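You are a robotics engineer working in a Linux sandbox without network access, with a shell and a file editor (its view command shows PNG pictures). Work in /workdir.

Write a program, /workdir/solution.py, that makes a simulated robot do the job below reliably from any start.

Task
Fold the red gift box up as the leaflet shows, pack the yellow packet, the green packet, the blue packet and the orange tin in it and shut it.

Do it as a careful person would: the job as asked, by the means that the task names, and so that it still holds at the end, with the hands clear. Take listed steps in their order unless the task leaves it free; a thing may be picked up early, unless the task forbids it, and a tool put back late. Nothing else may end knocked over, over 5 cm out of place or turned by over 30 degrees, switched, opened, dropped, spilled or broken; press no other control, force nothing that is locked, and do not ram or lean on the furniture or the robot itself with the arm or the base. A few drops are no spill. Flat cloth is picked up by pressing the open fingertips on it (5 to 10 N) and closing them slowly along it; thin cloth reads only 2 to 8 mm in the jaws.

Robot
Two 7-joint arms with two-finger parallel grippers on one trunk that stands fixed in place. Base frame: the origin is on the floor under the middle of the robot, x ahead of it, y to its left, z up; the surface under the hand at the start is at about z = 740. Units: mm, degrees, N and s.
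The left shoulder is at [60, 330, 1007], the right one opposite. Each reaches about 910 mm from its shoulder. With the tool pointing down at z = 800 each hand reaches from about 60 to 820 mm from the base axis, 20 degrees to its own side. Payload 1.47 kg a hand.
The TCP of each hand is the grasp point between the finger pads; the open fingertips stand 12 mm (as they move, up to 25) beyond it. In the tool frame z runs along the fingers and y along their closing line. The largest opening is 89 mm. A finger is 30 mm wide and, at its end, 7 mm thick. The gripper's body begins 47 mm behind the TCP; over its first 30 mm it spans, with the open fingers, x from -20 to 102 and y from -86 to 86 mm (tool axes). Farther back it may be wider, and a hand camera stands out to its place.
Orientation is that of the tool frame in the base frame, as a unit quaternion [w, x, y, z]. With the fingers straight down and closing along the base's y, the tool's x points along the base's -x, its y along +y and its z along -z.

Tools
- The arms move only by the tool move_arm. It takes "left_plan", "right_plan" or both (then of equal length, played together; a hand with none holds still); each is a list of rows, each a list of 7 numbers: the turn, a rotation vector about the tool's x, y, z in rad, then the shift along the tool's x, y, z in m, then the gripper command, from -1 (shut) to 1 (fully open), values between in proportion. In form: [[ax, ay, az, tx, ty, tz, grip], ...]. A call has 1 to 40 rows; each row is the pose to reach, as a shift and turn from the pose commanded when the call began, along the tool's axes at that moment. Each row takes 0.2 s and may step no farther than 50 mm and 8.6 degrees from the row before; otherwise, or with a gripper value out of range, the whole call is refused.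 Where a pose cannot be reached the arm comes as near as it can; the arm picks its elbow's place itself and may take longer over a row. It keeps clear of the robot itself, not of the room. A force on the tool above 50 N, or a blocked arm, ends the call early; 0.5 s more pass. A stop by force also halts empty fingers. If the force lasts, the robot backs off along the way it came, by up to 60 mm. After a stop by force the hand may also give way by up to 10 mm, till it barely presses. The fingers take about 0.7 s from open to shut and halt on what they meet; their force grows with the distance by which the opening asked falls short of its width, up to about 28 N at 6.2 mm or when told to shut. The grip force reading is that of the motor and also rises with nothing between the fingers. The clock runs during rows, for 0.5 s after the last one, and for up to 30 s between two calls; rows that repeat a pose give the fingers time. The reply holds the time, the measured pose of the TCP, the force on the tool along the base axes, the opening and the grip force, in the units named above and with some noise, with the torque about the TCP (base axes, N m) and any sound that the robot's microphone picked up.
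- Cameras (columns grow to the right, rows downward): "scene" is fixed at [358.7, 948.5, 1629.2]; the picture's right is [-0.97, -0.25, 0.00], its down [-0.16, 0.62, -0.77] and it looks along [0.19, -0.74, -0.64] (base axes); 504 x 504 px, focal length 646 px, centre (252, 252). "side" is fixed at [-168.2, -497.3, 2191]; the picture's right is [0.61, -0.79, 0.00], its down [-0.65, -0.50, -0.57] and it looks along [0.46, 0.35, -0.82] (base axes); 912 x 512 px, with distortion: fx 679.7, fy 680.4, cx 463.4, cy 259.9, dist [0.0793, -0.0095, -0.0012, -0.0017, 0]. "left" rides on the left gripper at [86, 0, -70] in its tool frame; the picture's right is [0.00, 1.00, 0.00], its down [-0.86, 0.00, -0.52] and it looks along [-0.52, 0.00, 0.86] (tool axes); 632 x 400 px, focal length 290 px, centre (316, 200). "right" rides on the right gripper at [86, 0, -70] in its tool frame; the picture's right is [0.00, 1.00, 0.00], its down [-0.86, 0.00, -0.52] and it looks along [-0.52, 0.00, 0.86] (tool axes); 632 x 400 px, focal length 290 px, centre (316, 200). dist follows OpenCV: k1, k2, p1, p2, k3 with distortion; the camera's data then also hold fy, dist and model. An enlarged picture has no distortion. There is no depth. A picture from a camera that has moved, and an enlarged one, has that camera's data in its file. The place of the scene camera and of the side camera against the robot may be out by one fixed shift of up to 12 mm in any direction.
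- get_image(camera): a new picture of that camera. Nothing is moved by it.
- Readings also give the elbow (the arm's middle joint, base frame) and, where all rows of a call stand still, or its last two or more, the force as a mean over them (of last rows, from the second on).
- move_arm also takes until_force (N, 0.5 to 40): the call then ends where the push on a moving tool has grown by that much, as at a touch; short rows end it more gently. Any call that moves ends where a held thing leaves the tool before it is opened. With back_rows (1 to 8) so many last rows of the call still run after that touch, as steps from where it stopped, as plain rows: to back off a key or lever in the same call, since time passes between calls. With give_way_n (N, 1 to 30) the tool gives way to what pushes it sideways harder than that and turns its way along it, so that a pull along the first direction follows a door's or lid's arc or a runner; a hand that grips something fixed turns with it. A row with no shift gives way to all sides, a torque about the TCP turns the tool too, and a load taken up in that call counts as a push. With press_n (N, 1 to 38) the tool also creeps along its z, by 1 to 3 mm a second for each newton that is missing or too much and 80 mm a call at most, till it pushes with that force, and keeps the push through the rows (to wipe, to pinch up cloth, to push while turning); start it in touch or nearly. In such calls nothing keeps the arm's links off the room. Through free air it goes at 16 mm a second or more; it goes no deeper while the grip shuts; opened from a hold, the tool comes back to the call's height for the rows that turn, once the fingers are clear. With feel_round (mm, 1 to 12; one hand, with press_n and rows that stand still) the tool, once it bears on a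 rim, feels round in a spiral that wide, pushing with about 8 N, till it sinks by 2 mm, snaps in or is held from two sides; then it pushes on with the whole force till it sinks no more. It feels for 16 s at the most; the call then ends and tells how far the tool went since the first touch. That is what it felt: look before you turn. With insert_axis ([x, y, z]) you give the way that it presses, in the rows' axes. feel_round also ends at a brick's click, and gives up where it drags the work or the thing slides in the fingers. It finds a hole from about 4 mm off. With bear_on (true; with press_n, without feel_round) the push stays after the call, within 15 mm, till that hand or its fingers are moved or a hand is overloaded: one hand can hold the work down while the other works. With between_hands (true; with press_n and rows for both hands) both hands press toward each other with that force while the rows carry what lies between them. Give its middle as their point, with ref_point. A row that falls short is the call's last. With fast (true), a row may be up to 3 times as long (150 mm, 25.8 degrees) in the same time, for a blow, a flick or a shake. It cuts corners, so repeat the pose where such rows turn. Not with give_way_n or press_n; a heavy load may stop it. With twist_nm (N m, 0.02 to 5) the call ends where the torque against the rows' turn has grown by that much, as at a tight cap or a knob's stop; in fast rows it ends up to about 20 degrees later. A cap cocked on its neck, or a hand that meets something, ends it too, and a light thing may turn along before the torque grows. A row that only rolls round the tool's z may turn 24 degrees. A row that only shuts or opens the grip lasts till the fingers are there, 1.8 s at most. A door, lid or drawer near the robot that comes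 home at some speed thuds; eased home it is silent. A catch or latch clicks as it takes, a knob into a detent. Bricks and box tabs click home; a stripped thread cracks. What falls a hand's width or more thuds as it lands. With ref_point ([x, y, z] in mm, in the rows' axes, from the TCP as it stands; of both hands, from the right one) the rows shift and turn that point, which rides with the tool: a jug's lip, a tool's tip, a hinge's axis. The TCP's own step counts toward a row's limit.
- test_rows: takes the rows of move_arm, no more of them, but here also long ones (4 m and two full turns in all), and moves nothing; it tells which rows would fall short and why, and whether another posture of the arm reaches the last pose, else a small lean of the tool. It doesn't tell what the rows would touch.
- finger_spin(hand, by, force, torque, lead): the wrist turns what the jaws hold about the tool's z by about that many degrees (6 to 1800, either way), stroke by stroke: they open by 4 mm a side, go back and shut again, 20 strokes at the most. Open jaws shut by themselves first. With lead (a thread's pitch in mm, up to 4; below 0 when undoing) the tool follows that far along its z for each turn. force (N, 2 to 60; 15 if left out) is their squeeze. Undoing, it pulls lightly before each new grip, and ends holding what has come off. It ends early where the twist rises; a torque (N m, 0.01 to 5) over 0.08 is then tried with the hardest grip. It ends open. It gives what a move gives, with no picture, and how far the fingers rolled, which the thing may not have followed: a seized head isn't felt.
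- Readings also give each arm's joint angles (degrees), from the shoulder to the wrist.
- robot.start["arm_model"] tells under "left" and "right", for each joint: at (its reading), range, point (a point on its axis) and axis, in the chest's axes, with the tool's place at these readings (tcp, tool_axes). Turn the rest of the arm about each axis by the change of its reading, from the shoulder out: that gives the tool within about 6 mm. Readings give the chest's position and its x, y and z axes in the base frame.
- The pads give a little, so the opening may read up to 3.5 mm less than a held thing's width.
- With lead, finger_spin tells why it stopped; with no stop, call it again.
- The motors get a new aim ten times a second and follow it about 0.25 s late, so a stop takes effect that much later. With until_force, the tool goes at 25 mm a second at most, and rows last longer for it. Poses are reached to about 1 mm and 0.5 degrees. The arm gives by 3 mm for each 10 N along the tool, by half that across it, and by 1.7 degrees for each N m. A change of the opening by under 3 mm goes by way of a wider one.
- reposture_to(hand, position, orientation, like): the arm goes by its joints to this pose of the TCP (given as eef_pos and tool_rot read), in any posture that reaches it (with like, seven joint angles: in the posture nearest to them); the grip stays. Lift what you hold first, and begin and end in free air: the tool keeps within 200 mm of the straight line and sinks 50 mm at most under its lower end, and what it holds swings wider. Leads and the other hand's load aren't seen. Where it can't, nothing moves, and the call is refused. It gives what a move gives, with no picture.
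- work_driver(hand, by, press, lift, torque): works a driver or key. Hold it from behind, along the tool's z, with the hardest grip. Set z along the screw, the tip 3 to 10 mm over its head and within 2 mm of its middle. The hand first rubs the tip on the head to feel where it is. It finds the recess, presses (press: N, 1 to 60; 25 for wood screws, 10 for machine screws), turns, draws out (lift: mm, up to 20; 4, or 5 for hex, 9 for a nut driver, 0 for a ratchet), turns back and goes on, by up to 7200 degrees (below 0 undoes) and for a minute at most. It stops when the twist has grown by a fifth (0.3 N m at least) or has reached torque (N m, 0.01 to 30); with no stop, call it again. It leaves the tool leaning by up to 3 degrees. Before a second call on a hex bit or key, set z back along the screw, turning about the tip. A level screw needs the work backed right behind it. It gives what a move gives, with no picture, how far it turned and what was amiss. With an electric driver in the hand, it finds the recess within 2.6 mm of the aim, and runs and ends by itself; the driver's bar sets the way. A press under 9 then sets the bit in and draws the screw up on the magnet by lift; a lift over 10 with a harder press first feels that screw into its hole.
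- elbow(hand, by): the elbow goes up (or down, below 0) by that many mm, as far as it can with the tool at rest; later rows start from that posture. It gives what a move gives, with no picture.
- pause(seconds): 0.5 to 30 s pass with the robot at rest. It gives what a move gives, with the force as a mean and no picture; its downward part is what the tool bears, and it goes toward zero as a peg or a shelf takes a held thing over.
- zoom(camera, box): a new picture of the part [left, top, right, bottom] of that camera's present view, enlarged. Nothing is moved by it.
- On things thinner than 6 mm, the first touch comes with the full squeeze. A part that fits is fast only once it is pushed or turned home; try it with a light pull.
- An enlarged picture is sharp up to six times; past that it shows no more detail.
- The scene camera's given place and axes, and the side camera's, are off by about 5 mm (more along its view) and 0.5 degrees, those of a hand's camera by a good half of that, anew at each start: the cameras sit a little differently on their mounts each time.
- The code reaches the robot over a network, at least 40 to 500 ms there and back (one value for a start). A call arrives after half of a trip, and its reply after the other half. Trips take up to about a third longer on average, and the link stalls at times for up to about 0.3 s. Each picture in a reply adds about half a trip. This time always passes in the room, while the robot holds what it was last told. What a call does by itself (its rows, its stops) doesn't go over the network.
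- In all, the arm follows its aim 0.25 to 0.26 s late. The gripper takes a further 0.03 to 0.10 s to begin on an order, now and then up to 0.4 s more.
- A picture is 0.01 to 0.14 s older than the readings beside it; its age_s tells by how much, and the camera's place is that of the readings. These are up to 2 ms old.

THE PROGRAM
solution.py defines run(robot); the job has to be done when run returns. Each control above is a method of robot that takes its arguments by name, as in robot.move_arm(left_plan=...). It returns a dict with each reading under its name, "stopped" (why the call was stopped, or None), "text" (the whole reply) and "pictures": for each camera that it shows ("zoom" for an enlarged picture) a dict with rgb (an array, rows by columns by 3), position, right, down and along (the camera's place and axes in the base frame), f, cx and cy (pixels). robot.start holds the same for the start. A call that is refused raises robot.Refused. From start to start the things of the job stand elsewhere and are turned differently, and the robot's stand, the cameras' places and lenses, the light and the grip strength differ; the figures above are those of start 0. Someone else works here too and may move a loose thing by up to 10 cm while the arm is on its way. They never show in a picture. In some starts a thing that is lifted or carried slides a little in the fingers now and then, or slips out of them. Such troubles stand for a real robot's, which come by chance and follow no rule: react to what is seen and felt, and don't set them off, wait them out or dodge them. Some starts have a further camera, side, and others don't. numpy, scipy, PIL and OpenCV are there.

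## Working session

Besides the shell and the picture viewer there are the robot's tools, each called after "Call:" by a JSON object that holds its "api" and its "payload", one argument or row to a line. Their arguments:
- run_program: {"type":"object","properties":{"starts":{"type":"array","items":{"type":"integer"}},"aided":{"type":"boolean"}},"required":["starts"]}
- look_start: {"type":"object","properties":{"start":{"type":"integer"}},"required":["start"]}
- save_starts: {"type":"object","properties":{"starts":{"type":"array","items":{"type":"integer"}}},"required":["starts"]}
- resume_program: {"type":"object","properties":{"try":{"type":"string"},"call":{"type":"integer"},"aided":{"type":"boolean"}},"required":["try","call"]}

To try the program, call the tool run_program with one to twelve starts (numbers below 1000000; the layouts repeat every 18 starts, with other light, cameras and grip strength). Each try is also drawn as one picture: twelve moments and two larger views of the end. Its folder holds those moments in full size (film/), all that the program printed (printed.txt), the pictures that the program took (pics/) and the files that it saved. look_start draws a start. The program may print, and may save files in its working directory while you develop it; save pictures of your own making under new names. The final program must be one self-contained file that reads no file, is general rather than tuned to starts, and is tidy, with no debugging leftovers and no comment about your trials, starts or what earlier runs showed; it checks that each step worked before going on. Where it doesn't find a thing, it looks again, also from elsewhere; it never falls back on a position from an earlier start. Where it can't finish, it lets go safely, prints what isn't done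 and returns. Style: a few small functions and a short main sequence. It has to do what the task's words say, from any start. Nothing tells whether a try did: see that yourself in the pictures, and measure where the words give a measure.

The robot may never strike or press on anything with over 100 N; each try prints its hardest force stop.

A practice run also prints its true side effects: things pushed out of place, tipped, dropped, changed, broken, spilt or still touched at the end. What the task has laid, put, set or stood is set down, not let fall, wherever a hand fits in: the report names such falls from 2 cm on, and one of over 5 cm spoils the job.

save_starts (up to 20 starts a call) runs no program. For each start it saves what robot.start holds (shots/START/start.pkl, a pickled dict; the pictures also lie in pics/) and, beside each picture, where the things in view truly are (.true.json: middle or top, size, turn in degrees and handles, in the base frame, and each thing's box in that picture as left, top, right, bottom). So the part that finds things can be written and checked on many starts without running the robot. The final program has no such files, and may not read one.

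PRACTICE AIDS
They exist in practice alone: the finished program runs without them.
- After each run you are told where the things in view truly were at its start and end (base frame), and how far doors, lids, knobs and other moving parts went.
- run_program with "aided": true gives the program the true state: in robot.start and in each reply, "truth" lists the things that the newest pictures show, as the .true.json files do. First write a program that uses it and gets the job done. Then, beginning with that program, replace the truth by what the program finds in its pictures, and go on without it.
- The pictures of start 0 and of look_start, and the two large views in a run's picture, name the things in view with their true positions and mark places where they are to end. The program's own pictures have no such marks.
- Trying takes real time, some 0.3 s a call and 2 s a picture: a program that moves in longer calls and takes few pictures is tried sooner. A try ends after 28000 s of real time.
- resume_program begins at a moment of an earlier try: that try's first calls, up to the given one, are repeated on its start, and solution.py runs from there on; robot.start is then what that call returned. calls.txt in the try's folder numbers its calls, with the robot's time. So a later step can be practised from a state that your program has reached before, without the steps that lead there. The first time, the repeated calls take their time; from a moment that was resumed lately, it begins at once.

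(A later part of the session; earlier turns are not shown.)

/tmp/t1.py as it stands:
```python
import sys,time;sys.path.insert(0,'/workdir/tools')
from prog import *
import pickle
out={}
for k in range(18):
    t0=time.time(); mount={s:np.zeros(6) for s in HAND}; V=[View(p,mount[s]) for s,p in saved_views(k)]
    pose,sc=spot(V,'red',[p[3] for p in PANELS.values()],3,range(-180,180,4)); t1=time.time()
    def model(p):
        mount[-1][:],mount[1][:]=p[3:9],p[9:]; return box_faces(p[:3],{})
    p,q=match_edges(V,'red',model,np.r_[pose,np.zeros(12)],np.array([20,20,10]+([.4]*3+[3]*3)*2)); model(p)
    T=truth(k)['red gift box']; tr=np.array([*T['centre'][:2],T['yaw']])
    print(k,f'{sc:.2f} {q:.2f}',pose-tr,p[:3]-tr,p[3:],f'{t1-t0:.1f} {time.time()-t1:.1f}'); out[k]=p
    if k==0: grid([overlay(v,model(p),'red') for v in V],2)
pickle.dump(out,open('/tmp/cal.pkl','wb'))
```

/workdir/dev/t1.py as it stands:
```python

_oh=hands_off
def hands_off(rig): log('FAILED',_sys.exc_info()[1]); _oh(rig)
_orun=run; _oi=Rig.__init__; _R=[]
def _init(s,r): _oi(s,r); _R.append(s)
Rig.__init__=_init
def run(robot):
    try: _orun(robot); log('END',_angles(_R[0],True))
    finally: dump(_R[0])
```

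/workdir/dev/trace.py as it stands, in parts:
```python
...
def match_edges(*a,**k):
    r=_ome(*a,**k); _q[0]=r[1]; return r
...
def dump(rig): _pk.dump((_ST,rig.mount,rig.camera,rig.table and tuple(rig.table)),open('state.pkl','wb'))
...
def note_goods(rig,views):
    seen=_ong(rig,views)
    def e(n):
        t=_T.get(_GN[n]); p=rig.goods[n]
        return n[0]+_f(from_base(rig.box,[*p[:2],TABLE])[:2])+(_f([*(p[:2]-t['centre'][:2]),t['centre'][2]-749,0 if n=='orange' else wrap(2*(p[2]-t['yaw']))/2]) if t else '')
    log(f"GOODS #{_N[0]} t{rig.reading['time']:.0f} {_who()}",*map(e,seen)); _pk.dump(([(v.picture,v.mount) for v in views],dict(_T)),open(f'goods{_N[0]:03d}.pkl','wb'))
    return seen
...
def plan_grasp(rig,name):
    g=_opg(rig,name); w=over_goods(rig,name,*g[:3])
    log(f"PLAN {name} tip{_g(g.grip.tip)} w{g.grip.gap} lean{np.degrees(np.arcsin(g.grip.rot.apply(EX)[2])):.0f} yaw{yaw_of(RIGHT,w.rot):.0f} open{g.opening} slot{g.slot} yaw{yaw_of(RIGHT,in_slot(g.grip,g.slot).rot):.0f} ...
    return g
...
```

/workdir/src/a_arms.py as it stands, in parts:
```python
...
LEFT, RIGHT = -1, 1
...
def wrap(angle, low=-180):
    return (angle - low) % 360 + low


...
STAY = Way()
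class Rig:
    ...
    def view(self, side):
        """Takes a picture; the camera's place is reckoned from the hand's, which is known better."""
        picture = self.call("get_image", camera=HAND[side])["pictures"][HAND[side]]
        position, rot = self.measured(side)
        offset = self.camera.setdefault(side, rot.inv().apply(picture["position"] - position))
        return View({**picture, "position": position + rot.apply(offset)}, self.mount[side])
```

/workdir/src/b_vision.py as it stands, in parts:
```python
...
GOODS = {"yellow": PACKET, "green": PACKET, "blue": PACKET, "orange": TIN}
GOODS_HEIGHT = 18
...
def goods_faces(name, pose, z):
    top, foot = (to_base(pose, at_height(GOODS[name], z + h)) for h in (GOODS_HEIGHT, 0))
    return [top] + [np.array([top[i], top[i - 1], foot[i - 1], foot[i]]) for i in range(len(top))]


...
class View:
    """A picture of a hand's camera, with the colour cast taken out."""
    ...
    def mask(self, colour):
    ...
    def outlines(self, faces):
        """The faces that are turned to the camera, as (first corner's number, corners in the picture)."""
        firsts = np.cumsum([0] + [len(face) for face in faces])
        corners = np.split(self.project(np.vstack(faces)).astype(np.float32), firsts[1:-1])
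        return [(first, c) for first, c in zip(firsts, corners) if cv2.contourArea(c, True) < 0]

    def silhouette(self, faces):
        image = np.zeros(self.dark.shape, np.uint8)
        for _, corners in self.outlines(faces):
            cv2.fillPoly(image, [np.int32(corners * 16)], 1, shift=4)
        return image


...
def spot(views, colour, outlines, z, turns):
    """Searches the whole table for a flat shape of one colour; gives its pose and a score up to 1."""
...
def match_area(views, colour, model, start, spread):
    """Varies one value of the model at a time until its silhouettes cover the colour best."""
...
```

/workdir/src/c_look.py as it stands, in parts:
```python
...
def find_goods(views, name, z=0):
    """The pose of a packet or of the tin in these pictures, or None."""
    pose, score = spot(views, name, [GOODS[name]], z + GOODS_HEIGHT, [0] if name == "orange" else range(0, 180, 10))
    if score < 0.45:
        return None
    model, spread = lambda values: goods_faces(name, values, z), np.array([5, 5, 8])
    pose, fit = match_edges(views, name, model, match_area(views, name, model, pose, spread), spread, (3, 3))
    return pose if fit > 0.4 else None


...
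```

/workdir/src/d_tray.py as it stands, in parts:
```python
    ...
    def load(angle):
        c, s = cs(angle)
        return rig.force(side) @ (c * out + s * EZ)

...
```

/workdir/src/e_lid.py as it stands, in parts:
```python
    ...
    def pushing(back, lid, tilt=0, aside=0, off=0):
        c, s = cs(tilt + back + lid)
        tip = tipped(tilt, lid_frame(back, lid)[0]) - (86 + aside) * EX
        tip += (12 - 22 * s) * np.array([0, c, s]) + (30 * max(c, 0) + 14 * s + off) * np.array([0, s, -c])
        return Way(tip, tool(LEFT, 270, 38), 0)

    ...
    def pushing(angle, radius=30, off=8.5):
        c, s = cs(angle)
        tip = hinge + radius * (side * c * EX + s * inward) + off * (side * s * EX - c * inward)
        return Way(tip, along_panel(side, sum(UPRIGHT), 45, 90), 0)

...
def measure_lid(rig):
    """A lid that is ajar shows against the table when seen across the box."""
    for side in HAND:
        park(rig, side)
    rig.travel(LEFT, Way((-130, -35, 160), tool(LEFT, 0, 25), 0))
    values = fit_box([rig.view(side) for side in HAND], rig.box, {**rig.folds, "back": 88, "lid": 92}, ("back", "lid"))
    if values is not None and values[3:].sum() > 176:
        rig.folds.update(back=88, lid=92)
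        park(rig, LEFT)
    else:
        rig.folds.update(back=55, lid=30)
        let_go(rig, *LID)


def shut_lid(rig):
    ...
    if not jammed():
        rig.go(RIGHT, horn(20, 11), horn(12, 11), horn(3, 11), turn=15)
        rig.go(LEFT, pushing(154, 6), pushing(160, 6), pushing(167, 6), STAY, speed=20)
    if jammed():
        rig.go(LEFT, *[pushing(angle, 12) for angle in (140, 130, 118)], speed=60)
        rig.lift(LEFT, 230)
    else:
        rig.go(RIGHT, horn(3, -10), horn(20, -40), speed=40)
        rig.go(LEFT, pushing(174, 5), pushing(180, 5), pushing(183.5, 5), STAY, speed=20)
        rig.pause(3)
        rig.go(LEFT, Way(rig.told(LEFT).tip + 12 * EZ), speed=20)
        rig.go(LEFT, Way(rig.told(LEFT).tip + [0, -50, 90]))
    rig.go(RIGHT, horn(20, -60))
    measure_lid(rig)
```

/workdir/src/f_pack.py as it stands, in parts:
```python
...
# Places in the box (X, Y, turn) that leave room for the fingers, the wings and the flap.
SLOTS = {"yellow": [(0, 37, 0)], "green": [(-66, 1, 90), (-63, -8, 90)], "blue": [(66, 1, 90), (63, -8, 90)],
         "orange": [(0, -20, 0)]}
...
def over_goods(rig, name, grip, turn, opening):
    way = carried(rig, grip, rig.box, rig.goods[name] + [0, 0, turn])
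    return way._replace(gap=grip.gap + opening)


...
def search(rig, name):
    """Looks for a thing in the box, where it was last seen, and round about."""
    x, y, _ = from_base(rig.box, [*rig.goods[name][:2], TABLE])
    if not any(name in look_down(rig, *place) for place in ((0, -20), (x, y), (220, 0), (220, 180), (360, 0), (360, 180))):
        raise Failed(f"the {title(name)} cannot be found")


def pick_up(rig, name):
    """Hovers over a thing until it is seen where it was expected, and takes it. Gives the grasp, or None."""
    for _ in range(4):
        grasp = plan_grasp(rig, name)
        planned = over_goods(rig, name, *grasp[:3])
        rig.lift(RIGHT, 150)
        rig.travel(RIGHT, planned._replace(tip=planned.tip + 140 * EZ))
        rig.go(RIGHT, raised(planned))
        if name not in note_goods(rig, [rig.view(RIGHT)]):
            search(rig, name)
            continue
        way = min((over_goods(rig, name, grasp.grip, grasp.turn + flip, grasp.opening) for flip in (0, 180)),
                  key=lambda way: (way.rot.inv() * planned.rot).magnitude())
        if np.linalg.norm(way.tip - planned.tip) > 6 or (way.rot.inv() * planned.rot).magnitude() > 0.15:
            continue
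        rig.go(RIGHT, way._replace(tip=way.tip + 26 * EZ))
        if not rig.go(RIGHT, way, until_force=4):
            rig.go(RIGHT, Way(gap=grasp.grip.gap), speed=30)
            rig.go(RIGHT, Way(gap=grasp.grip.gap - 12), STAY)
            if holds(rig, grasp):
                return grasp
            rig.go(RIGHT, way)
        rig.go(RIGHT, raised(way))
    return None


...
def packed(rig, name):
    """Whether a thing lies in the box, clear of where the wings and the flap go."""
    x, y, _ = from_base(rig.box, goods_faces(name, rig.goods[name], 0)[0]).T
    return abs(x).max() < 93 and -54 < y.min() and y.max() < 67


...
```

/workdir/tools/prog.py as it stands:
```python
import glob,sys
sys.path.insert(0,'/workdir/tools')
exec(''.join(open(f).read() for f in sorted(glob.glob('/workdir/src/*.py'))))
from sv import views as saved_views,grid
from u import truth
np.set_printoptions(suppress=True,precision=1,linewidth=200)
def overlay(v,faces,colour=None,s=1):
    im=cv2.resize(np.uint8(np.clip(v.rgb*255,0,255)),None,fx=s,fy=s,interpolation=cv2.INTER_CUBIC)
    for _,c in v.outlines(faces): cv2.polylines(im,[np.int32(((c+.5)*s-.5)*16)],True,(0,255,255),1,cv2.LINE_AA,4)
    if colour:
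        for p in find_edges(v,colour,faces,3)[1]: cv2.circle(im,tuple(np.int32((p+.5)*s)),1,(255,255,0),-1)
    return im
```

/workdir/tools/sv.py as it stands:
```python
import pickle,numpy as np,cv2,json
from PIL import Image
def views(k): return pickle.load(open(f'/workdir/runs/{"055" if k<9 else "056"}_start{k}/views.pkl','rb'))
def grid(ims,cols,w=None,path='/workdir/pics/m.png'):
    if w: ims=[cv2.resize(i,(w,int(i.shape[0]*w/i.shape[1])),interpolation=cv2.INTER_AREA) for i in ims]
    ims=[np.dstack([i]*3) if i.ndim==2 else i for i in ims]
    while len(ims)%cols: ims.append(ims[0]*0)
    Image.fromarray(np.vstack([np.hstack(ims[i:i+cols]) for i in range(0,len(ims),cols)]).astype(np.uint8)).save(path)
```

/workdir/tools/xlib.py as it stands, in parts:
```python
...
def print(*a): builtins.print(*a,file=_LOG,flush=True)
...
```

View /workdir/pics/m.png

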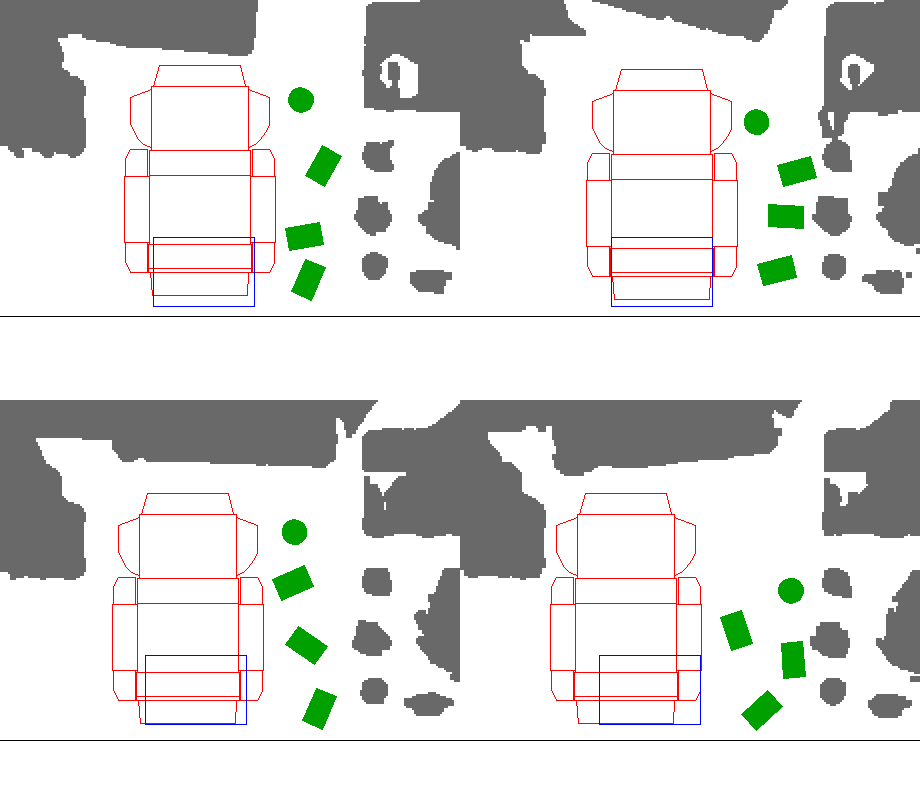

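```bash
cd /workdir/tools; cat seegoods.py; python seegoods.py 067_start2 310 326
```

```text
# seegoods.py RUNDIR NNN.. : show saved goods views with fits
from prog import *
import pickle,sys
d=glob.glob('/workdir/runs/'+sys.argv[1])[0]; ims=[]
for n in sys.argv[2:]:
    vs,T=pickle.load(open(f'{d}/goods{int(n):03d}.pkl','rb')); views=[View(p,m) for p,m in vs]
    faces=[]
    for name in GOODS:
        pose,score=spot(views,name,[GOODS[name]],GOODS_HEIGHT,[0] if name=='orange' else range(0,180,10))
        p=find_goods(views,name); print(n,name,pose,round(float(score),2),p)
        if p is not None: faces+=goods_faces(name,p,0)
    ims+=[overlay(w,faces,None,1.3) if faces else np.uint8(np.clip(w.rgb*255,0,255)) for w in views]
grid(ims,2,760)
310 yellow [560. 264.  80.] 0.0 None
310 green [ 536. -224.  130.] 0.87 None
310 blue [ 652. -224.  150.] 0.1 None
310 orange [ 500. -496.    0.] 0.18 None
326 yellow [368. 152.   0.] 0.0 None
326 green [ 536. -224.  120.] 0.87 [ 534.8 -225.6  120.5]
326 blue [ 652. -208.   60.] 0.07 None
326 orange [ 492. -488.    0.] 0.36 NoneTraceback (most recent call last):
  File "/workdir/tools/seegoods.py", line 13, in <module>
    grid(ims,2,760)
    ~~~~^^^^^^^^^^^
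  File "/workdir/tools/sv.py", line 8, in grid
    Image.fromarray(np.vstack([np.hstack(ims[i:i+cols]) for i in range(0,len(ims),cols)]).astype(np.uint8)).save(path)
                               ~~~~~~~~~^^^^^^^^^^^^^^^
    return _nx.concatenate(arrs, 1, dtype=dtype, casting=casting)
           ~~~~~~~~~~~~~~~^^^^^^^^^^^^^^^^^^^^^^^^^^^^^^^^^^^^^^^
ValueError: all the input array dimensions except for the concatenation axis must match exactly, but along dimension 0, the array at index 0 has size 481 and the array at index 1 has size 480
```

View /workdir/pics/m.png

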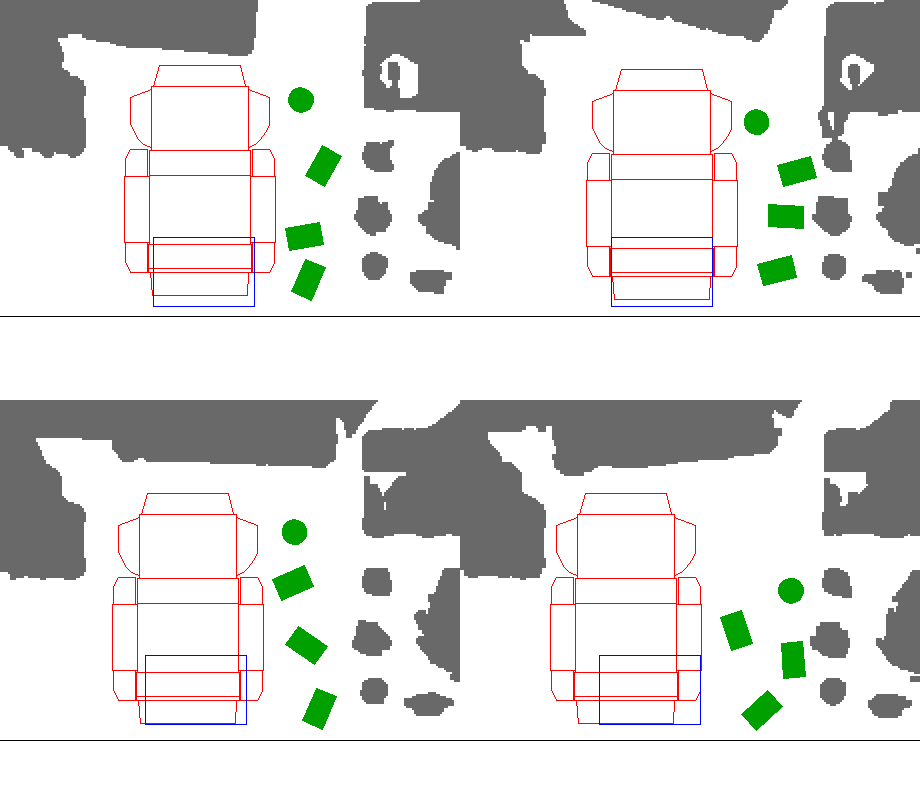

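```bash
cd /workdir/tools; cat > gtest.py <<'E'
# gtest.py RUNDIR NNN name : picture, mask and fit
from prog import *
import pickle,sys
from PIL import Image
d=glob.glob('/workdir/runs/'+sys.argv[1])[0]; name=sys.argv[3]
vs,T=pickle.load(open(f'{d}/goods{int(sys.argv[2]):03d}.pkl','rb')); views=[View(p,m) for p,m in vs]; w=views[0]
pose,score=spot(views,name,[GOODS[name]],GOODS_HEIGHT,[0] if name=='orange' else range(0,180,10))
model,spread=lambda v:goods_faces(name,v,0),np.array([5,5,8])
a=match_area(views,name,model,pose,spread); p,fit=match_edges(views,name,model,a,spread,(3,3)); print(pose,score,a,p,fit)
t=[v for k,v in T.items() if k.startswith(name)][0]; print(t['centre'],t['yaw'])
im=np.uint8(np.clip(w.rgb*255,0,255)).copy(); m=np.dstack([w.mask(name)*255,w.dark*120,w.silhouette(model(p))*255]).astype(np.uint8)
for f,c in w.outlines(model(p)): cv2.polylines(im,[np.int32(c)],True,(255,0,255),1)
Image.fromarray(np.hstack([im,m])).save('/workdir/pics/m.png')
E
python gtest.py 067_start2 310 green
```

```text
[ 536. -224.  130.] 0.8735599 [ 531.5 -226.5  122. ] [ 533.9 -225.7  120.3] 0.36666666666666664
[532.0, -227.0, 749.0] -60.0
```

View /workdir/pics/m.png

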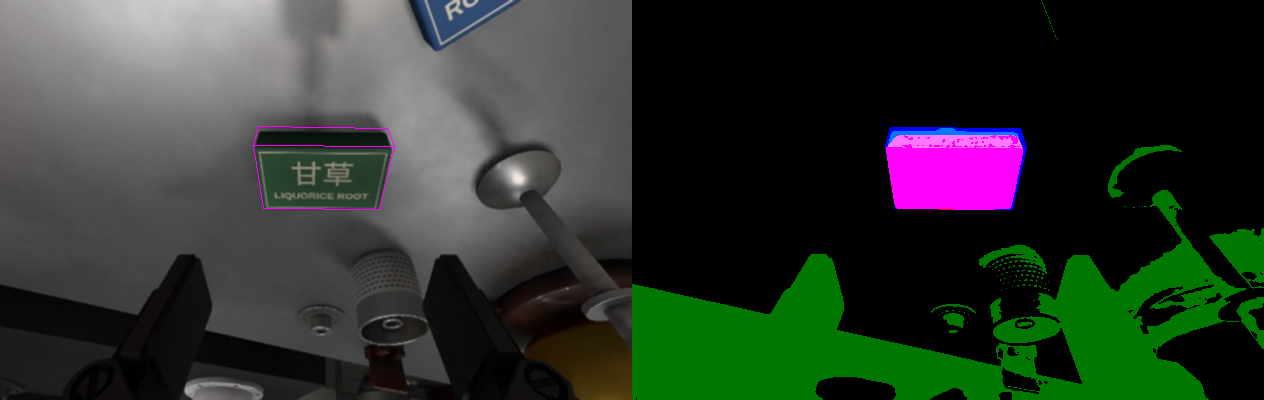

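```bash
cd /workdir/tools; cat > gall.py <<'E'
from prog import *
import pickle,sys
from multiprocessing import Pool
GN={'yellow':'yellow packet','green':'green packet','blue':'blue packet','orange':'orange tin'}
VAR=[(3,3),(6,4),(6,6),(8,5)]
def one(f):
    vs,T=pickle.load(open(f,'rb')); views=[View(p,m) for p,m in vs]; out=[]
    if len(views)>1: return out
    for name in GOODS:
        pose,score=spot(views,name,[GOODS[name]],GOODS_HEIGHT,[0] if name=='orange' else range(0,180,10))
        t=T.get(GN[name])
        if score<0.3 or not t: continue
        model,spread=lambda v:goods_faces(name,v,0),np.array([5,5,8])
        a=match_area(views,name,model,pose,spread); r=[]
        e=lambda p:(np.linalg.norm(p[:2]-t['centre'][:2]),0 if name=='orange' else abs(wrap(2*(p[2]-t['yaw']))/2))
        for v in VAR:
            p,fit=match_edges(views,name,model,a,spread,v); r+=[*e(p),fit]
        out.append((f[14:],name,np.linalg.norm(np.array(vs[0][0]['position'])-t['centre']),score,*e(a),*r))
    return out
if __name__=='__main__':
    fs=sorted(f for r in sys.argv[1:] for f in glob.glob(f'/workdir/runs/{r}_*/goods*.pkl'))
    rows=[r for o in Pool(2).map(one,fs) for r in o]; pickle.dump(rows,open('/tmp/gall.pkl','wb'))
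E
time python gall.py 066 067; python - <<'E'
import pickle,numpy as np
np.set_printoptions(suppress=True,precision=2,linewidth=200)
rows=pickle.load(open('/tmp/gall.pkl','rb')); A=np.array([r[2:] for r in rows]); print(len(A))
for nm,m in (('near',(A[:,0]<215)&(A[:,1]>.45)),('far',(A[:,0]>=215)&(A[:,1]>.45))):
    print(nm,m.sum()); print(' med',np.median(A[m],0)); print(' p90',np.percentile(A[m],90,0)); print(' min',A[m].min(0))
for r in rows:
    if r[3]>.45 and (r[9]>4 or r[10]>4 or r[11]<.35): print(r[0],r[1],np.array(r[2:]))
E
```

```text
249
near 52
 med [174.35   0.86   1.     0.3    1.14   0.07   0.78   1.14   0.1    0.79   1.11   0.13   0.79   1.13   0.09   0.8 ]
 p90 [189.19   0.95   1.69   2.     2.22   0.73   0.99   2.38   0.74   0.99   2.57   0.48   0.99   2.58   0.61   0.99]
 min [150.31   0.49   0.12   0.     0.13   0.     0.28   0.14   0.     0.28   0.19   0.     0.28   0.15   0.     0.34]
far 181
 med [279.84   0.71   1.52   0.8    1.28   0.27   0.92   1.27   0.24   0.92   1.35   0.27   0.93   1.32   0.29   0.92]
 p90 [412.77   0.91   3.54   3.2    3.02   0.98   1.     3.06   1.03   1.     3.14   0.98   1.     2.96   1.07   1.  ]
 min [217.21   0.46   0.     0.     0.07   0.     0.     0.11   0.     0.     0.09   0.     0.     0.18   0.     0.  ]
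066_start12/goods326.pkl yellow [282.79   0.85  16.03   1.    10.03   1.65   0.47   9.64   0.5    0.45   9.46   0.65   0.45   9.49   0.69   0.47]
066_start12/goods326.pkl green [349.61   0.83  11.18   0.    10.91   0.19   0.63  10.95   0.29   0.65  10.95   0.44   0.65  10.96   0.44   0.62]
066_start17/goods451.pkl orange [323.68   0.55 358.22   0.   358.22   0.     0.   358.22   0.     0.   358.45   0.     0.   358.26   0.     0.  ]
066_start4/goods309.pkl green [371.75   0.72   2.55   6.     3.6    4.29   0.15   3.7    3.86   0.15   3.77   3.68   0.15   3.61   3.67   0.15]
066_start4/goods329.pkl yellow [363.28   0.54 590.41  57.   590.41  57.     0.   590.41  57.     0.   590.56  57.03   0.   590.41  57.     0.  ]
067_start14/goods383.pkl yellow [328.2    0.76  12.     1.     8.45   0.51   0.56   8.45   0.54   0.62   8.01   0.58   0.58   8.1    0.63   0.58]
067_start2/goods318.pkl green [162.63   0.86   1.     3.2    1.16   3.4    0.28   2.77   0.19   0.28   2.71   0.04   0.28   2.68   0.04   0.34]
067_start2/goods361.pkl yellow [353.25   0.57  25.3   16.    25.65  18.05   0.03  25.5   17.23   0.03  25.38  17.82   0.03  14.51  14.66   0.24]
067_start2/goods361.pkl green [421.04   0.46  15.78   3.2   15.78   2.23   0.38  15.78   2.06   0.39  15.78   2.03   0.39  15.81   1.93   0.38]
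067_start5/goods315.pkl green [276.65   0.48   2.58   5.     1.37   0.96   0.15   1.44   0.69   0.11   1.43   0.66   0.11   1.43   0.65   0.11]
067_start5/goods317.pkl green [285.85   0.65   0.     0.6    0.43   0.01   0.21   2.22   0.13   0.31   2.15   0.06   0.31   2.24   0.01   0.28]
067_start5/goods319.pkl green [317.65   0.87   1.68   2.2    2.5    0.55   0.31   2.49   0.51   0.3    2.49   0.5    0.3    2.53   0.49   0.3 ]
real	2m23.072s
user	4m23.650s
sys	0m3.072s
```

```bash
cd /workdir; python - <<'E'
p='src/c_look.py'; s=open(p).read()
s=s.replace("return pose if fit > 0.4 else None","return pose if score + fit > 0.85 else None"); open(p,'w').write(s)
p='src/f_pack.py'; s=open(p).read()
s=s.replace('''"green": [(-66, 1, 90), (-63, -8, 90)], "blue": [(66, 1, 90), (63, -8, 90)]''','''"green": [(-63, 1, 90), (-63, -8, 90)], "blue": [(63, 1, 90), (63, -8, 90)]''')
s=s.replace("abs(x).max() < 93","abs(x).max() < 91.5")
s=s.replace('''    for _ in range(4):
        grasp = plan_grasp(rig, name)
        planned = over_goods(rig, name, *grasp[:3])
''','''    hidden = False
    for _ in range(5):
        grasp, expected = plan_grasp(rig, name), rig.goods[name]
        planned = over_goods(rig, name, *grasp[:3])
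''')
s=s.replace('''        if name not in note_goods(rig, [rig.view(RIGHT)]):
            search(rig, name)
            continue
''','''        if name not in note_goods(rig, [rig.view(RIGHT)]) and not hidden:
            search(rig, name)
            hidden = np.linalg.norm(rig.goods[name][:2] - expected[:2]) < 6
            continue
        hidden = False
''')
open(p,'w').write(s)
p='src/e_lid.py'; s=open(p).read()
s=s.replace("if values is not None and values[3:].sum() > 176:","if values is not None and values[3] > 78 and values[3:].sum() > 176:")
s=s.replace("pushing(183.5, 5), STAY, speed=20)","pushing(183.5, 5), STAY, speed=20, until_force=20)")
open(p,'w').write(s)
E
tools/build.sh dev/trace.py dev/t1.py
```

```text
(no output)
```

Call:
{"api": "run_program", "payload": {
  "starts": [9,10,11,13,15,16],
  "aided": true
}}

```text
start 9: the program ran to its end; ended at 913 s after 374 calls; force stops 0; side effects: none; picture: runs/069_start9/film.png
truly, at the start (base frame, mm): red gift box middle [457.0, 96.0, 741.0], turned -97.0 degrees; yellow packet middle [352.0, -134.0, 749.0], turned -133.0 degrees; red gift box inside top [459.0, 96.0, 743.0], turned -97.0 degrees; green packet middle [609.0, -176.0, 749.0], turned 86.0 degrees; blue packet middle [520.0, -131.0, 749.0], turned 2.0 degrees; orange tin middle [696.0, -180.0, 749.0], turned -11.0 degrees; red gift box left side middle [473.0, 221.0, 741.0], turned to 0.0 degrees (shut 90.0, open 0.0); red gift box front wall middle [364.0, 108.0, 741.0], turned to -0.0 degrees (shut 90.0, open 0.0); red gift box left front ear middle [379.0, 233.0, 741.0], turned to -0.0 degrees (shut 90.0, open 0.0); red gift box wall top middle [336.0, 111.0, 741.0], turned to -0.0 degrees (shut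 90.0, open 0.0); red gift box inner wall middle [309.0, 115.0, 741.0], turned to -0.0 degrees (shut 90.0, open 0.0); red gift box back wall middle [550.0, 84.0, 741.0], turned to -0.0 degrees (shut 90.0, open 0.0); red gift box left back ear middle [565.0, 209.0, 741.0], turned to 0.0 degrees (shut 90.0, open 0.0); herb basket middle [469.0, -275.0, 767.0], turned 90.0 degrees; red gift box right side middle [441.0, -29.0, 741.0], turned to 0.0 degrees (shut 90.0, open 0.0); red gift box right front ear middle [347.0, -17.0, 741.0], turned to -0.0 degrees (shut 90.0, open 0.0)
truly, at the end (base frame, mm): red gift box middle [430.0, 103.0, 741.0], turned -89.0 degrees; yellow packet middle [469.0, 104.0, 752.0], turned 91.0 degrees; red gift box inside top [432.0, 103.0, 743.0], turned -89.0 degrees; green packet middle [430.0, 164.0, 752.0], turned -179.0 degrees; blue packet middle [432.0, 40.0, 752.0], turned -1.0 degrees; orange tin middle [412.0, 104.0, 752.0], turned -113.0 degrees; red gift box left lid wing middle [432.0, 200.0, 772.0], turned to 90.8 degrees (shut 90.0, open 0.0); red gift box right lid wing middle [436.0, 8.0, 772.0], turned to 93.6 degrees (shut 90.0, open 0.0); red gift box left side middle [428.0, 205.0, 766.0], turned to 89.5 degrees (shut 90.0, open 0.0); red gift box right side middle [432.0, 2.0, 766.0], turned to 89.5 degrees (shut 90.0, open 0.0); red gift box left back ear middle [495.0, 179.0, 766.0], turned to 89.4 degrees (shut 90.0, open 0.0); red gift box left front ear middle [363.0, 175.0, 766.0], turned to 89.6 degrees (shut 90.0, open 0.0); red gift box right front ear middle [365.0, 30.0, 766.0], turned to 89.6 degrees (shut 90.0, open 0.0); red gift box right back ear middle [497.0, 30.0, 766.0], turned to 89.4 degrees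 (shut 90.0, open 0.0); red gift box lid middle [437.0, 104.0, 791.0], turned to 92.5 degrees (shut 90.0, open 0.0); red gift box wall top middle [364.0, 102.0, 791.0], turned to 83.2 degrees (shut 90.0, open 0.0)
truly, parts that move: red gift box left side turns from 90 (shut) to 0 (open) degrees: 0 at the start, 0 to 135.7 on the way, 89.5 at the end; red gift box front wall turns from 90 (shut) to 0 (open) degrees: -0 at the start, -0.1 to 90.8 on the way, 89.4 at the end; red gift box left front ear turns from 90 (shut) to 0 (open) degrees: -0 at the start, -2.6 to 146.6 on the way, 89.6 at the end; red gift box wall top turns from 90 (shut) to 0 (open) degrees: -0 at the start, -0.1 to 92.8 on the way, 83.2 at the end; red gift box inner wall turns from 90 (shut) to 0 (open) degrees: -0 at the start, -0 to 122.4 on the way, 95.9 at the end; red gift box back wall turns from 90 (shut) to 0 (open) degrees: -0 at the start, -1.6 to 71.2 on the way, 16 at the end; red gift box left back ear turns from 90 (shut) to 0 (open) degrees: 0 at the start, -2.5 to 151.6 on the way, 89.4 at the end; red gift box right side turns from 90 (shut) to 0 (open) degrees: 0 at the start, 0 to 135.7 on the way, 89.5 at the end

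start 10: the program ran to its end; ended at 859 s after 382 calls; force stops 0; side effects: none; picture: runs/069_start10/film.png
truly, at the start (base frame, mm): red gift box middle [512.0, 142.0, 741.0], turned -69.0 degrees; yellow packet middle [373.0, -112.0, 749.0], turned -93.0 degrees; red gift box inside top [513.0, 142.0, 743.0], turned -69.0 degrees; green packet middle [457.0, -109.0, 749.0], turned -110.0 degrees; blue packet middle [558.0, -121.0, 749.0], turned 125.0 degrees; orange tin middle [770.0, -76.0, 749.0], turned -127.0 degrees; red gift box front wall middle [424.0, 108.0, 741.0], turned to -0.0 degrees (shut 90.0, open 0.0); red gift box wall top middle [398.0, 98.0, 741.0], turned to -0.0 degrees (shut 90.0, open 0.0); herb basket middle [469.0, -225.0, 767.0], turned 90.0 degrees; red gift box inner wall middle [373.0, 88.0, 741.0], turned to -0.0 degrees (shut 90.0, open 0.0); red gift box left front ear middle [378.0, 225.0, 741.0], turned to -0.0 degrees (shut 90.0, open 0.0); spreader disc middle [364.0, -230.0, 748.0], turned 90.0 degrees; red gift box left side middle [467.0, 260.0, 741.0], turned to 0.0 degrees (shut 90.0, open 0.0); red tea plaque middle [334.0, -340.0, 766.0], turned -90.0 degrees; red gift box right front ear middle [468.0, -10.0, 741.0], turned to -0.0 degrees (shut 90.0, open 0.0); riser stem middle [584.0, -235.0, 822.0], turned 90.0 degrees
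truly, at the end (base frame, mm): red gift box middle [420.0, 129.0, 741.0], turned -91.0 degrees; yellow packet middle [456.0, 131.0, 752.0], turned 90.0 degrees; red gift box inside top [421.0, 129.0, 743.0], turned -91.0 degrees; green packet middle [419.0, 192.0, 752.0], turned 0.0 degrees; blue packet middle [419.0, 63.0, 752.0], turned 180.0 degrees; orange tin middle [404.0, 127.0, 752.0], turned 28.0 degrees; red gift box left lid wing middle [425.0, 226.0, 772.0], turned to 90.6 degrees (shut 90.0, open 0.0); red gift box right lid wing middle [423.0, 33.0, 772.0], turned to 93.3 degrees (shut 90.0, open 0.0); red gift box left side middle [421.0, 231.0, 766.0], turned to 89.5 degrees (shut 90.0, open 0.0); red gift box right side middle [419.0, 28.0, 766.0], turned to 89.5 degrees (shut 90.0, open 0.0); red gift box left back ear middle [486.0, 203.0, 766.0], turned to 89.4 degrees (shut 90.0, open 0.0); red gift box left front ear middle [355.0, 202.0, 766.0], turned to 89.6 degrees (shut 90.0, open 0.0); red gift box right front ear middle [353.0, 58.0, 766.0], turned to 89.6 degrees (shut 90.0, open 0.0); red gift box right back ear middle [485.0, 54.0, 766.0], turned to 89.4 degrees (shut 90.0, open 0.0); red gift box lid middle [427.0, 129.0, 790.0], turned to 92.7 degrees (shut 90.0, open 0.0); red gift box wall top middle [354.0, 130.0, 791.0], turned to 83.3 degrees (shut 90.0, open 0.0)
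truly, parts that move: red gift box front wall turns from 90 (shut) to 0 (open) degrees: -0 at the start, -0.1 to 90.8 on the way, 89.4 at the end; red gift box wall top turns from 90 (shut) to 0 (open) degrees: -0 at the start, -0.1 to 92.9 on the way, 83.3 at the end; red gift box inner wall turns from 90 (shut) to 0 (open) degrees: -0 at the start, -0 to 122.4 on the way, 95.8 at the end; red gift box left front ear turns from 90 (shut) to 0 (open) degrees: -0 at the start, -2.3 to 149.6 on the way, 89.6 at the end; red gift box left side turns from 90 (shut) to 0 (open) degrees: 0 at the start, 0 to 135.5 on the way, 89.5 at the end; red gift box right front ear turns from 90 (shut) to 0 (open) degrees: -0 at the start, -1.1 to 146.6 on the way, 89.6 at the end; red gift box left back ear turns from 90 (shut) to 0 (open) degrees: 0 at the start, -2.3 to 153.9 on the way, 89.4 at the end; red gift box left lid wing turns from 90 (shut) to 0 (open) degrees: 0 at the start, -0.1 to 155.5 on the way, 90.6 at the end

start 11: the program ran to its end; ended at 896 s after 388 calls; force stops 1, the hardest at 50 N; side effects: none; picture: runs/069_start11/film.png
truly, at the start (base frame, mm): red gift box middle [473.0, 168.0, 741.0], turned -91.0 degrees; yellow packet middle [389.0, -37.0, 749.0], turned -171.0 degrees; red gift box inside top [474.0, 168.0, 743.0], turned -91.0 degrees; green packet middle [493.0, -89.0, 749.0], turned 149.0 degrees; blue packet middle [750.0, -68.0, 749.0], turned -174.0 degrees; orange tin middle [603.0, -146.0, 749.0], turned -67.0 degrees; riser stem middle [584.0, -235.0, 822.0], turned 90.0 degrees; herb basket middle [469.0, -225.0, 767.0], turned 90.0 degrees; red gift box front wall middle [379.0, 169.0,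 741.0], turned to -0.0 degrees (shut 90.0, open 0.0); red gift box wall top middle [351.0, 170.0, 741.0], turned to -0.0 degrees (shut 90.0, open 0.0); spreader disc middle [364.0, -230.0, 748.0], turned 90.0 degrees; red gift box inner wall middle [324.0, 170.0, 741.0], turned to -0.0 degrees (shut 90.0, open 0.0); red gift box left front ear middle [380.0, 295.0, 741.0], turned to -0.0 degrees (shut 90.0, open 0.0); red gift box left side middle [475.0, 294.0, 741.0], turned to 0.0 degrees (shut 90.0, open 0.0); red gift box back wall middle [566.0, 166.0, 741.0], turned to -0.0 degrees (shut 90.0, open 0.0); red gift box right front ear middle [376.0, 43.0, 741.0], turned to -0.0 degrees (shut 90.0, open 0.0)
truly, at the end (base frame, mm): red gift box middle [417.0, 119.0, 741.0], turned -89.0 degrees; yellow packet middle [456.0, 128.0, 752.0], turned 88.0 degrees; red gift box inside top [419.0, 119.0, 743.0], turned -89.0 degrees; green packet middle [418.0, 184.0, 752.0], turned -174.0 degrees; blue packet middle [419.0, 56.0, 752.0], turned -178.0 degrees; orange tin middle [398.0, 119.0, 752.0], turned 179.0 degrees; red gift box left lid wing middle [419.0, 215.0, 772.0], turned to 93.6 degrees (shut 90.0, open 0.0); red gift box right lid wing middle [424.0, 22.0, 772.0], turned to 89.1 degrees (shut 90.0, open 0.0); red gift box left side middle [415.0, 220.0, 766.0], turned to 89.5 degrees (shut 90.0, open 0.0); red gift box right side middle [420.0, 17.0, 766.0], turned to 89.5 degrees (shut 90.0, open 0.0); red gift box left back ear middle [481.0, 195.0, 766.0], turned to 89.4 degrees (shut 90.0, open 0.0); red gift box left front ear middle [349.0, 190.0, 766.0], turned to 89.6 degrees (shut 90.0, open 0.0); red gift box right front ear middle [353.0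, 45.0, 766.0], turned to 89.6 degrees (shut 90.0, open 0.0); red gift box right back ear middle [485.0, 46.0, 766.0], turned to 89.4 degrees (shut 90.0, open 0.0); red gift box lid middle [424.0, 119.0, 791.0], turned to 92.4 degrees (shut 90.0, open 0.0); red gift box wall top middle [351.0, 117.0, 791.0], turned to 88.2 degrees (shut 90.0, open 0.0)
truly, parts that move: red gift box front wall turns from 90 (shut) to 0 (open) degrees: -0 at the start, -0.2 to 90.5 on the way, 89.4 at the end; red gift box wall top turns from 90 (shut) to 0 (open) degrees: -0 at the start, -0 to 97.9 on the way, 88.2 at the end; red gift box inner wall turns from 90 (shut) to 0 (open) degrees: -0 at the start, -0 to 109 on the way, 90.9 at the end; red gift box left front ear turns from 90 (shut) to 0 (open) degrees: -0 at the start, -3.1 to 147.9 on the way, 89.6 at the end; red gift box left side turns from 90 (shut) to 0 (open) degrees: 0 at the start, 0 to 136 on the way, 89.5 at the end; red gift box back wall turns from 90 (shut) to 0 (open) degrees: -0 at the start, -1.6 to 70.1 on the way, 15.1 at the end; red gift box right front ear turns from 90 (shut) to 0 (open) degrees: -0 at the start, -3 to 146.3 on the way, 89.6 at the end; red gift box right back ear turns from 90 (shut) to 0 (open) degrees: 0 at the start, -3 to 152.1 on the way, 89.4 at the end

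start 13: the program ran to its end; ended at 893 s after 383 calls; force stops 0; side effects: none; picture: runs/069_start13/film.png
truly, at the start (base frame, mm): red gift box middle [504.0, 23.0, 741.0], turned -87.0 degrees; yellow packet middle [275.0, -39.0, 749.0], turned 57.0 degrees; red gift box inside top [505.0, 23.0, 743.0], turned -87.0 degrees; green packet middle [358.0, -213.0, 749.0], turned -103.0 degrees; blue packet middle [491.0, -222.0, 749.0], turned -48.0 degrees; orange tin middle [655.0, -215.0, 749.0], turned -65.0 degrees; red gift box front wall middle [410.0, 19.0, 741.0], turned to -0.0 degrees (shut 90.0, open 0.0); red gift box left side middle [498.0, 149.0, 741.0], turned to 0.0 degrees (shut 90.0, open 0.0); red gift box left front ear middle [403.0, 145.0, 741.0], turned to -0.0 degrees (shut 90.0, open 0.0); red gift box wall top middle [382.0, 18.0, 741.0], turned to -0.0 degrees (shut 90.0, open 0.0); red gift box inner wall middle [355.0, 17.0, 741.0], turned to -0.0 degrees (shut 90.0, open 0.0); red gift box back wall middle [597.0, 27.0, 741.0], turned to -0.0 degrees (shut 90.0, open 0.0); herb basket middle [419.0, -325.0, 767.0], turned 90.0 degrees; red gift box left back ear middle [591.0, 153.0, 741.0], turned to 0.0 degrees (shut 90.0, open 0.0); riser stem middle [534.0, -335.0, 822.0], turned 90.0 degrees; red gift box right side middle [509.0, -103.0, 741.0], turned to 0.0 degrees (shut 90.0, open 0.0)
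truly, at the end (base frame, mm): red gift box middle [422.0, 90.0, 741.0], turned -89.0 degrees; yellow packet middle [460.0, 92.0, 752.0], turned -88.0 degrees; red gift box inside top [424.0, 90.0, 743.0], turned -89.0 degrees; green packet middle [421.0, 155.0, 752.0], turned 180.0 degrees; blue packet middle [426.0, 25.0, 752.0], turned 5.0 degrees; orange tin middle [402.0, 89.0, 752.0], turned 6.0 degrees; red gift box left lid wing middle [424.0, 187.0, 772.0], turned to 91.5 degrees (shut 90.0, open 0.0); red gift box right lid wing middle [429.0, -6.0, 772.0], turned to 93.4 degrees (shut 90.0, open 0.0); red gift box left side middle [419.0, 192.0, 766.0], turned to 89.5 degrees (shut 90.0, open 0.0); red gift box right side middle [425.0, -11.0, 766.0], turned to 89.5 degrees (shut 90.0, open 0.0); red gift box left front ear middle [354.0, 161.0, 766.0], turned to 89.6 degrees (shut 90.0, open 0.0); red gift box left back ear middle [486.0, 166.0, 766.0], turned to 89.4 degrees (shut 90.0, open 0.0); red gift box right back ear middle [490.0, 18.0, 766.0], turned to 89.4 degrees (shut 90.0, open 0.0); red gift box right front ear middle [358.0, 16.0, 766.0], turned to 89.6 degrees (shut 90.0, open 0.0); red gift box lid middle [429.0, 90.0, 790.0], turned to 92.6 degrees (shut 90.0, open 0.0); red gift box wall top middle [356.0, 89.0, 791.0], turned to 88.3 degrees (shut 90.0, open 0.0)
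truly, parts that move: red gift box front wall turns from 90 (shut) to 0 (open) degrees: -0 at the start, -0.1 to 90.5 on the way, 89.4 at the end; red gift box left side turns from 90 (shut) to 0 (open) degrees: 0 at the start, 0 to 136.2 on the way, 89.5 at the end; red gift box left front ear turns from 90 (shut) to 0 (open) degrees: -0 at the start, -3.5 to 145.7 on the way, 89.6 at the end; red gift box wall top turns from 90 (shut) to 0 (open) degrees: -0 at the start, -0.1 to 97.7 on the way, 88.3 at the end; red gift box inner wall turns from 90 (shut) to 0 (open) degrees: -0 at the start, -0 to 110.2 on the way, 90.8 at the end; red gift box back wall turns from 90 (shut) to 0 (open) degrees: -0 at the start, -1.7 to 71.5 on the way, 14.9 at the end; red gift box left back ear turns from 90 (shut) to 0 (open) degrees: 0 at the start, -3.5 to 153.7 on the way, 89.4 at the end; red gift box right side turns from 90 (shut) to 0 (open) degrees: 0 at the start, 0 to 136 on the way, 89.5 at the end

start 15: the program ran to its end; ended at 903 s after 419 calls; force stops 0; side effects: none; picture: runs/069_start15/film.png
truly, at the start (base frame, mm): red gift box middle [374.0, 152.0, 741.0], turned 9.0 degrees; yellow packet middle [258.0, -106.0, 749.0], turned 111.0 degrees; red gift box inside top [374.0, 154.0, 743.0], turned 9.0 degrees; green packet middle [453.0, -87.0, 749.0], turned 20.0 degrees; blue packet middle [640.0, -69.0, 749.0], turned -168.0 degrees; orange tin middle [365.0, -129.0, 749.0], turned -161.0 degrees; red gift box right side middle [499.0, 173.0, 741.0], turned to 0.0 degrees (shut 90.0, open 0.0); red gift box back wall middle [359.0, 245.0, 741.0], turned to -0.0 degrees (shut 90.0, open 0.0); red gift box right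 back ear middle [483.0, 265.0, 741.0], turned to 0.0 degrees (shut 90.0, open 0.0); red gift box front wall middle [389.0, 60.0, 741.0], turned to -0.0 degrees (shut 90.0, open 0.0); red gift box right front ear middle [514.0, 79.0, 741.0], turned to -0.0 degrees (shut 90.0, open 0.0); red gift box wall top middle [394.0, 32.0, 741.0], turned to -0.0 degrees (shut 90.0, open 0.0); red gift box inner wall middle [398.0, 5.0, 741.0], turned to -0.0 degrees (shut 90.0, open 0.0); red gift box left side middle [250.0, 132.0, 741.0], turned to 0.0 degrees (shut 90.0, open 0.0); red gift box lid middle [345.0, 332.0, 741.0], turned to -0.0 degrees (shut 90.0, open 0.0); red gift box right lid wing middle [458.0, 354.0, 741.0], turned to 0.0 degrees (shut 90.0, open 0.0)
truly, at the end (base frame, mm): red gift box middle [425.0, 115.0, 741.0], turned -90.0 degrees; yellow packet middle [465.0, 115.0, 752.0], turned 91.0 degrees; red gift box inside top [427.0, 115.0, 743.0], turned -90.0 degrees; green packet middle [427.0, 175.0, 752.0], turned 1.0 degrees; blue packet middle [427.0, 48.0, 752.0], turned 0.0 degrees; orange tin middle [408.0, 112.0, 752.0], turned 178.0 degrees; red gift box left lid wing middle [429.0, 212.0, 772.0], turned to 90.0 degrees (shut 90.0, open 0.0); red gift box right lid wing middle [430.0, 19.0, 772.0], turned to 92.8 degrees (shut 90.0, open 0.0); red gift box left side middle [424.0, 216.0, 766.0], turned to 89.5 degrees (shut 90.0, open 0.0); red gift box right side middle [426.0, 13.0, 766.0], turned to 89.5 degrees (shut 90.0, open 0.0); red gift box left back ear middle [491.0, 189.0, 766.0], turned to 89.4 degrees (shut 90.0, open 0.0); red gift box left front ear middle [359.0, 187.0, 766.0], turned to 89.6 degrees (shut 90.0, open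 0.0); red gift box right back ear middle [491.0, 41.0, 766.0], turned to 89.4 degrees (shut 90.0, open 0.0); red gift box right front ear middle [360.0, 42.0, 766.0], turned to 89.6 degrees (shut 90.0, open 0.0); red gift box lid middle [432.0, 115.0, 791.0], turned to 92.4 degrees (shut 90.0, open 0.0); red gift box wall top middle [359.0, 114.0, 791.0], turned to 82.7 degrees (shut 90.0, open 0.0)
truly, parts that move: red gift box right side turns from 90 (shut) to 0 (open) degrees: 0 at the start, -0.1 to 134.6 on the way, 89.5 at the end; red gift box back wall turns from 90 (shut) to 0 (open) degrees: -0 at the start, -1.6 to 70.4 on the way, 16.8 at the end; red gift box right back ear turns from 90 (shut) to 0 (open) degrees: 0 at the start, -0.7 to 150.5 on the way, 89.4 at the end; red gift box front wall turns from 90 (shut) to 0 (open) degrees: -0 at the start, -0.2 to 90.8 on the way, 89.5 at the end; red gift box right front ear turns from 90 (shut) to 0 (open) degrees: -0 at the start, -0.7 to 146.9 on the way, 89.6 at the end; red gift box wall top turns from 90 (shut) to 0 (open) degrees: -0 at the start, -0.1 to 92.6 on the way, 82.7 at the end; red gift box inner wall turns from 90 (shut) to 0 (open) degrees: -0 at the start, -0.1 to 122 on the way, 96.3 at the end; red gift box left side turns from 90 (shut) to 0 (open) degrees: 0 at the start, 0 to 135.5 on the way, 89.5 at the end

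start 16: the program ran to its end; ended at 1036 s after 504 calls; force stops 0; side effects: none; picture: runs/069_start16/film.png
truly, at the start (base frame, mm): red gift box middle [533.0, 165.0, 741.0], turned -111.0 degrees; yellow packet middle [359.0, -57.0, 749.0], turned 11.0 degrees; red gift box inside top [535.0, 164.0, 743.0], turned -111.0 degrees; green packet middle [448.0, -94.0, 749.0], turned -107.0 degrees; blue packet middle [461.0, -11.0, 749.0], turned -4.0 degrees; orange tin middle [531.0, -103.0, 749.0], turned 101.0 degrees; red gift box front wall middle [446.0, 198.0, 741.0], turned to -0.0 degrees (shut 90.0, open 0.0); red gift box left front ear middle [490.0, 316.0, 741.0], turned to -0.0 degrees (shut 90.0, open 0.0); red gift box wall top middle [420.0, 208.0, 741.0], turned to -0.0 degrees (shut 90.0, open 0.0); red gift box inner wall middle [394.0, 218.0, 741.0], turned to -0.0 degrees (shut 90.0, open 0.0); red gift box left side middle [579.0, 282.0, 741.0], turned to 0.0 degrees (shut 90.0, open 0.0); herb basket middle [469.0, -175.0, 767.0], turned 90.0 degrees; spreader disc middle [364.0, -180.0, 748.0], turned 90.0 degrees; riser stem middle [584.0, -185.0, 822.0], turned 90.0 degrees; red tea plaque middle [334.0, -290.0, 766.0], turned -90.0 degrees; red gift box right front ear middle [399.0, 81.0, 741.0], turned to -0.0 degrees (shut 90.0, open 0.0)
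truly, at the end (base frame, mm): red gift box middle [419.0, 163.0, 741.0], turned -88.0 degrees; yellow packet middle [454.0, 164.0, 752.0], turned -88.0 degrees; red gift box inside top [420.0, 163.0, 743.0], turned -88.0 degrees; green packet middle [416.0, 227.0, 752.0], turned -180.0 degrees; blue packet middle [421.0, 99.0, 752.0], turned 3.0 degrees; orange tin middle [398.0, 161.0, 752.0], turned 38.0 degrees; red gift box left lid wing middle [420.0, 260.0, 772.0], turned to 90.8 degrees (shut 90.0, open 0.0); red gift box right lid wing middle [426.0, 68.0, 772.0], turned to 94.5 degrees (shut 90.0, open 0.0); red gift box left side middle [415.0, 265.0, 766.0], turned to 89.5 degrees (shut 90.0, open 0.0); red gift box right side middle [422.0, 62.0, 766.0], turned to 89.5 degrees (shut 90.0, open 0.0); red gift box left front ear middle [350.0, 234.0, 766.0], turned to 89.6 degrees (shut 90.0, open 0.0); red gift box left back ear middle [482.0, 240.0, 766.0], turned to 89.4 degrees (shut 90.0, open 0.0); red gift box right back ear middle [487.0, 91.0, 766.0], turned to 89.4 degrees (shut 90.0, open 0.0); red gift box right front ear middle [355.0, 89.0, 766.0], turned to 89.6 degrees (shut 90.0, open 0.0); red gift box lid middle [426.0, 164.0, 790.0], turned to 92.8 degrees (shut 90.0, open 0.0); red gift box wall top middle [353.0, 161.0, 791.0], turned to 83.6 degrees (shut 90.0, open 0.0)
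truly, parts that move: red gift box front wall turns from 90 (shut) to 0 (open) degrees: -0 at the start, -0.1 to 92 on the way, 89.4 at the end; red gift box left front ear turns from 90 (shut) to 0 (open) degrees: -0 at the start, -0.8 to 148.4 on the way, 89.6 at the end; red gift box wall top turns from 90 (shut) to 0 (open) degrees: -0 at the start, -0.1 to 92.4 on the way, 83.6 at the end; red gift box inner wall turns from 90 (shut) to 0 (open) degrees: -0 at the start, -0 to 128.2 on the way, 95.6 at the end; red gift box left side turns from 90 (shut) to 0 (open) degrees: 0 at the start, -0.1 to 134.6 on the way, 89.5 at the end; red gift box right front ear turns from 90 (shut) to 0 (open) degrees: -0 at the start, -3.1 to 146.8 on the way, 89.6 at the end; red gift box right side turns from 90 (shut) to 0 (open) degrees: 0 at the start, 0 to 136 on the way, 89.5 at the end; red gift box left back ear turns from 90 (shut) to 0 (open) degrees: 0 at the start, -0.8 to 150.5 on the way, 89.4 at the end
```

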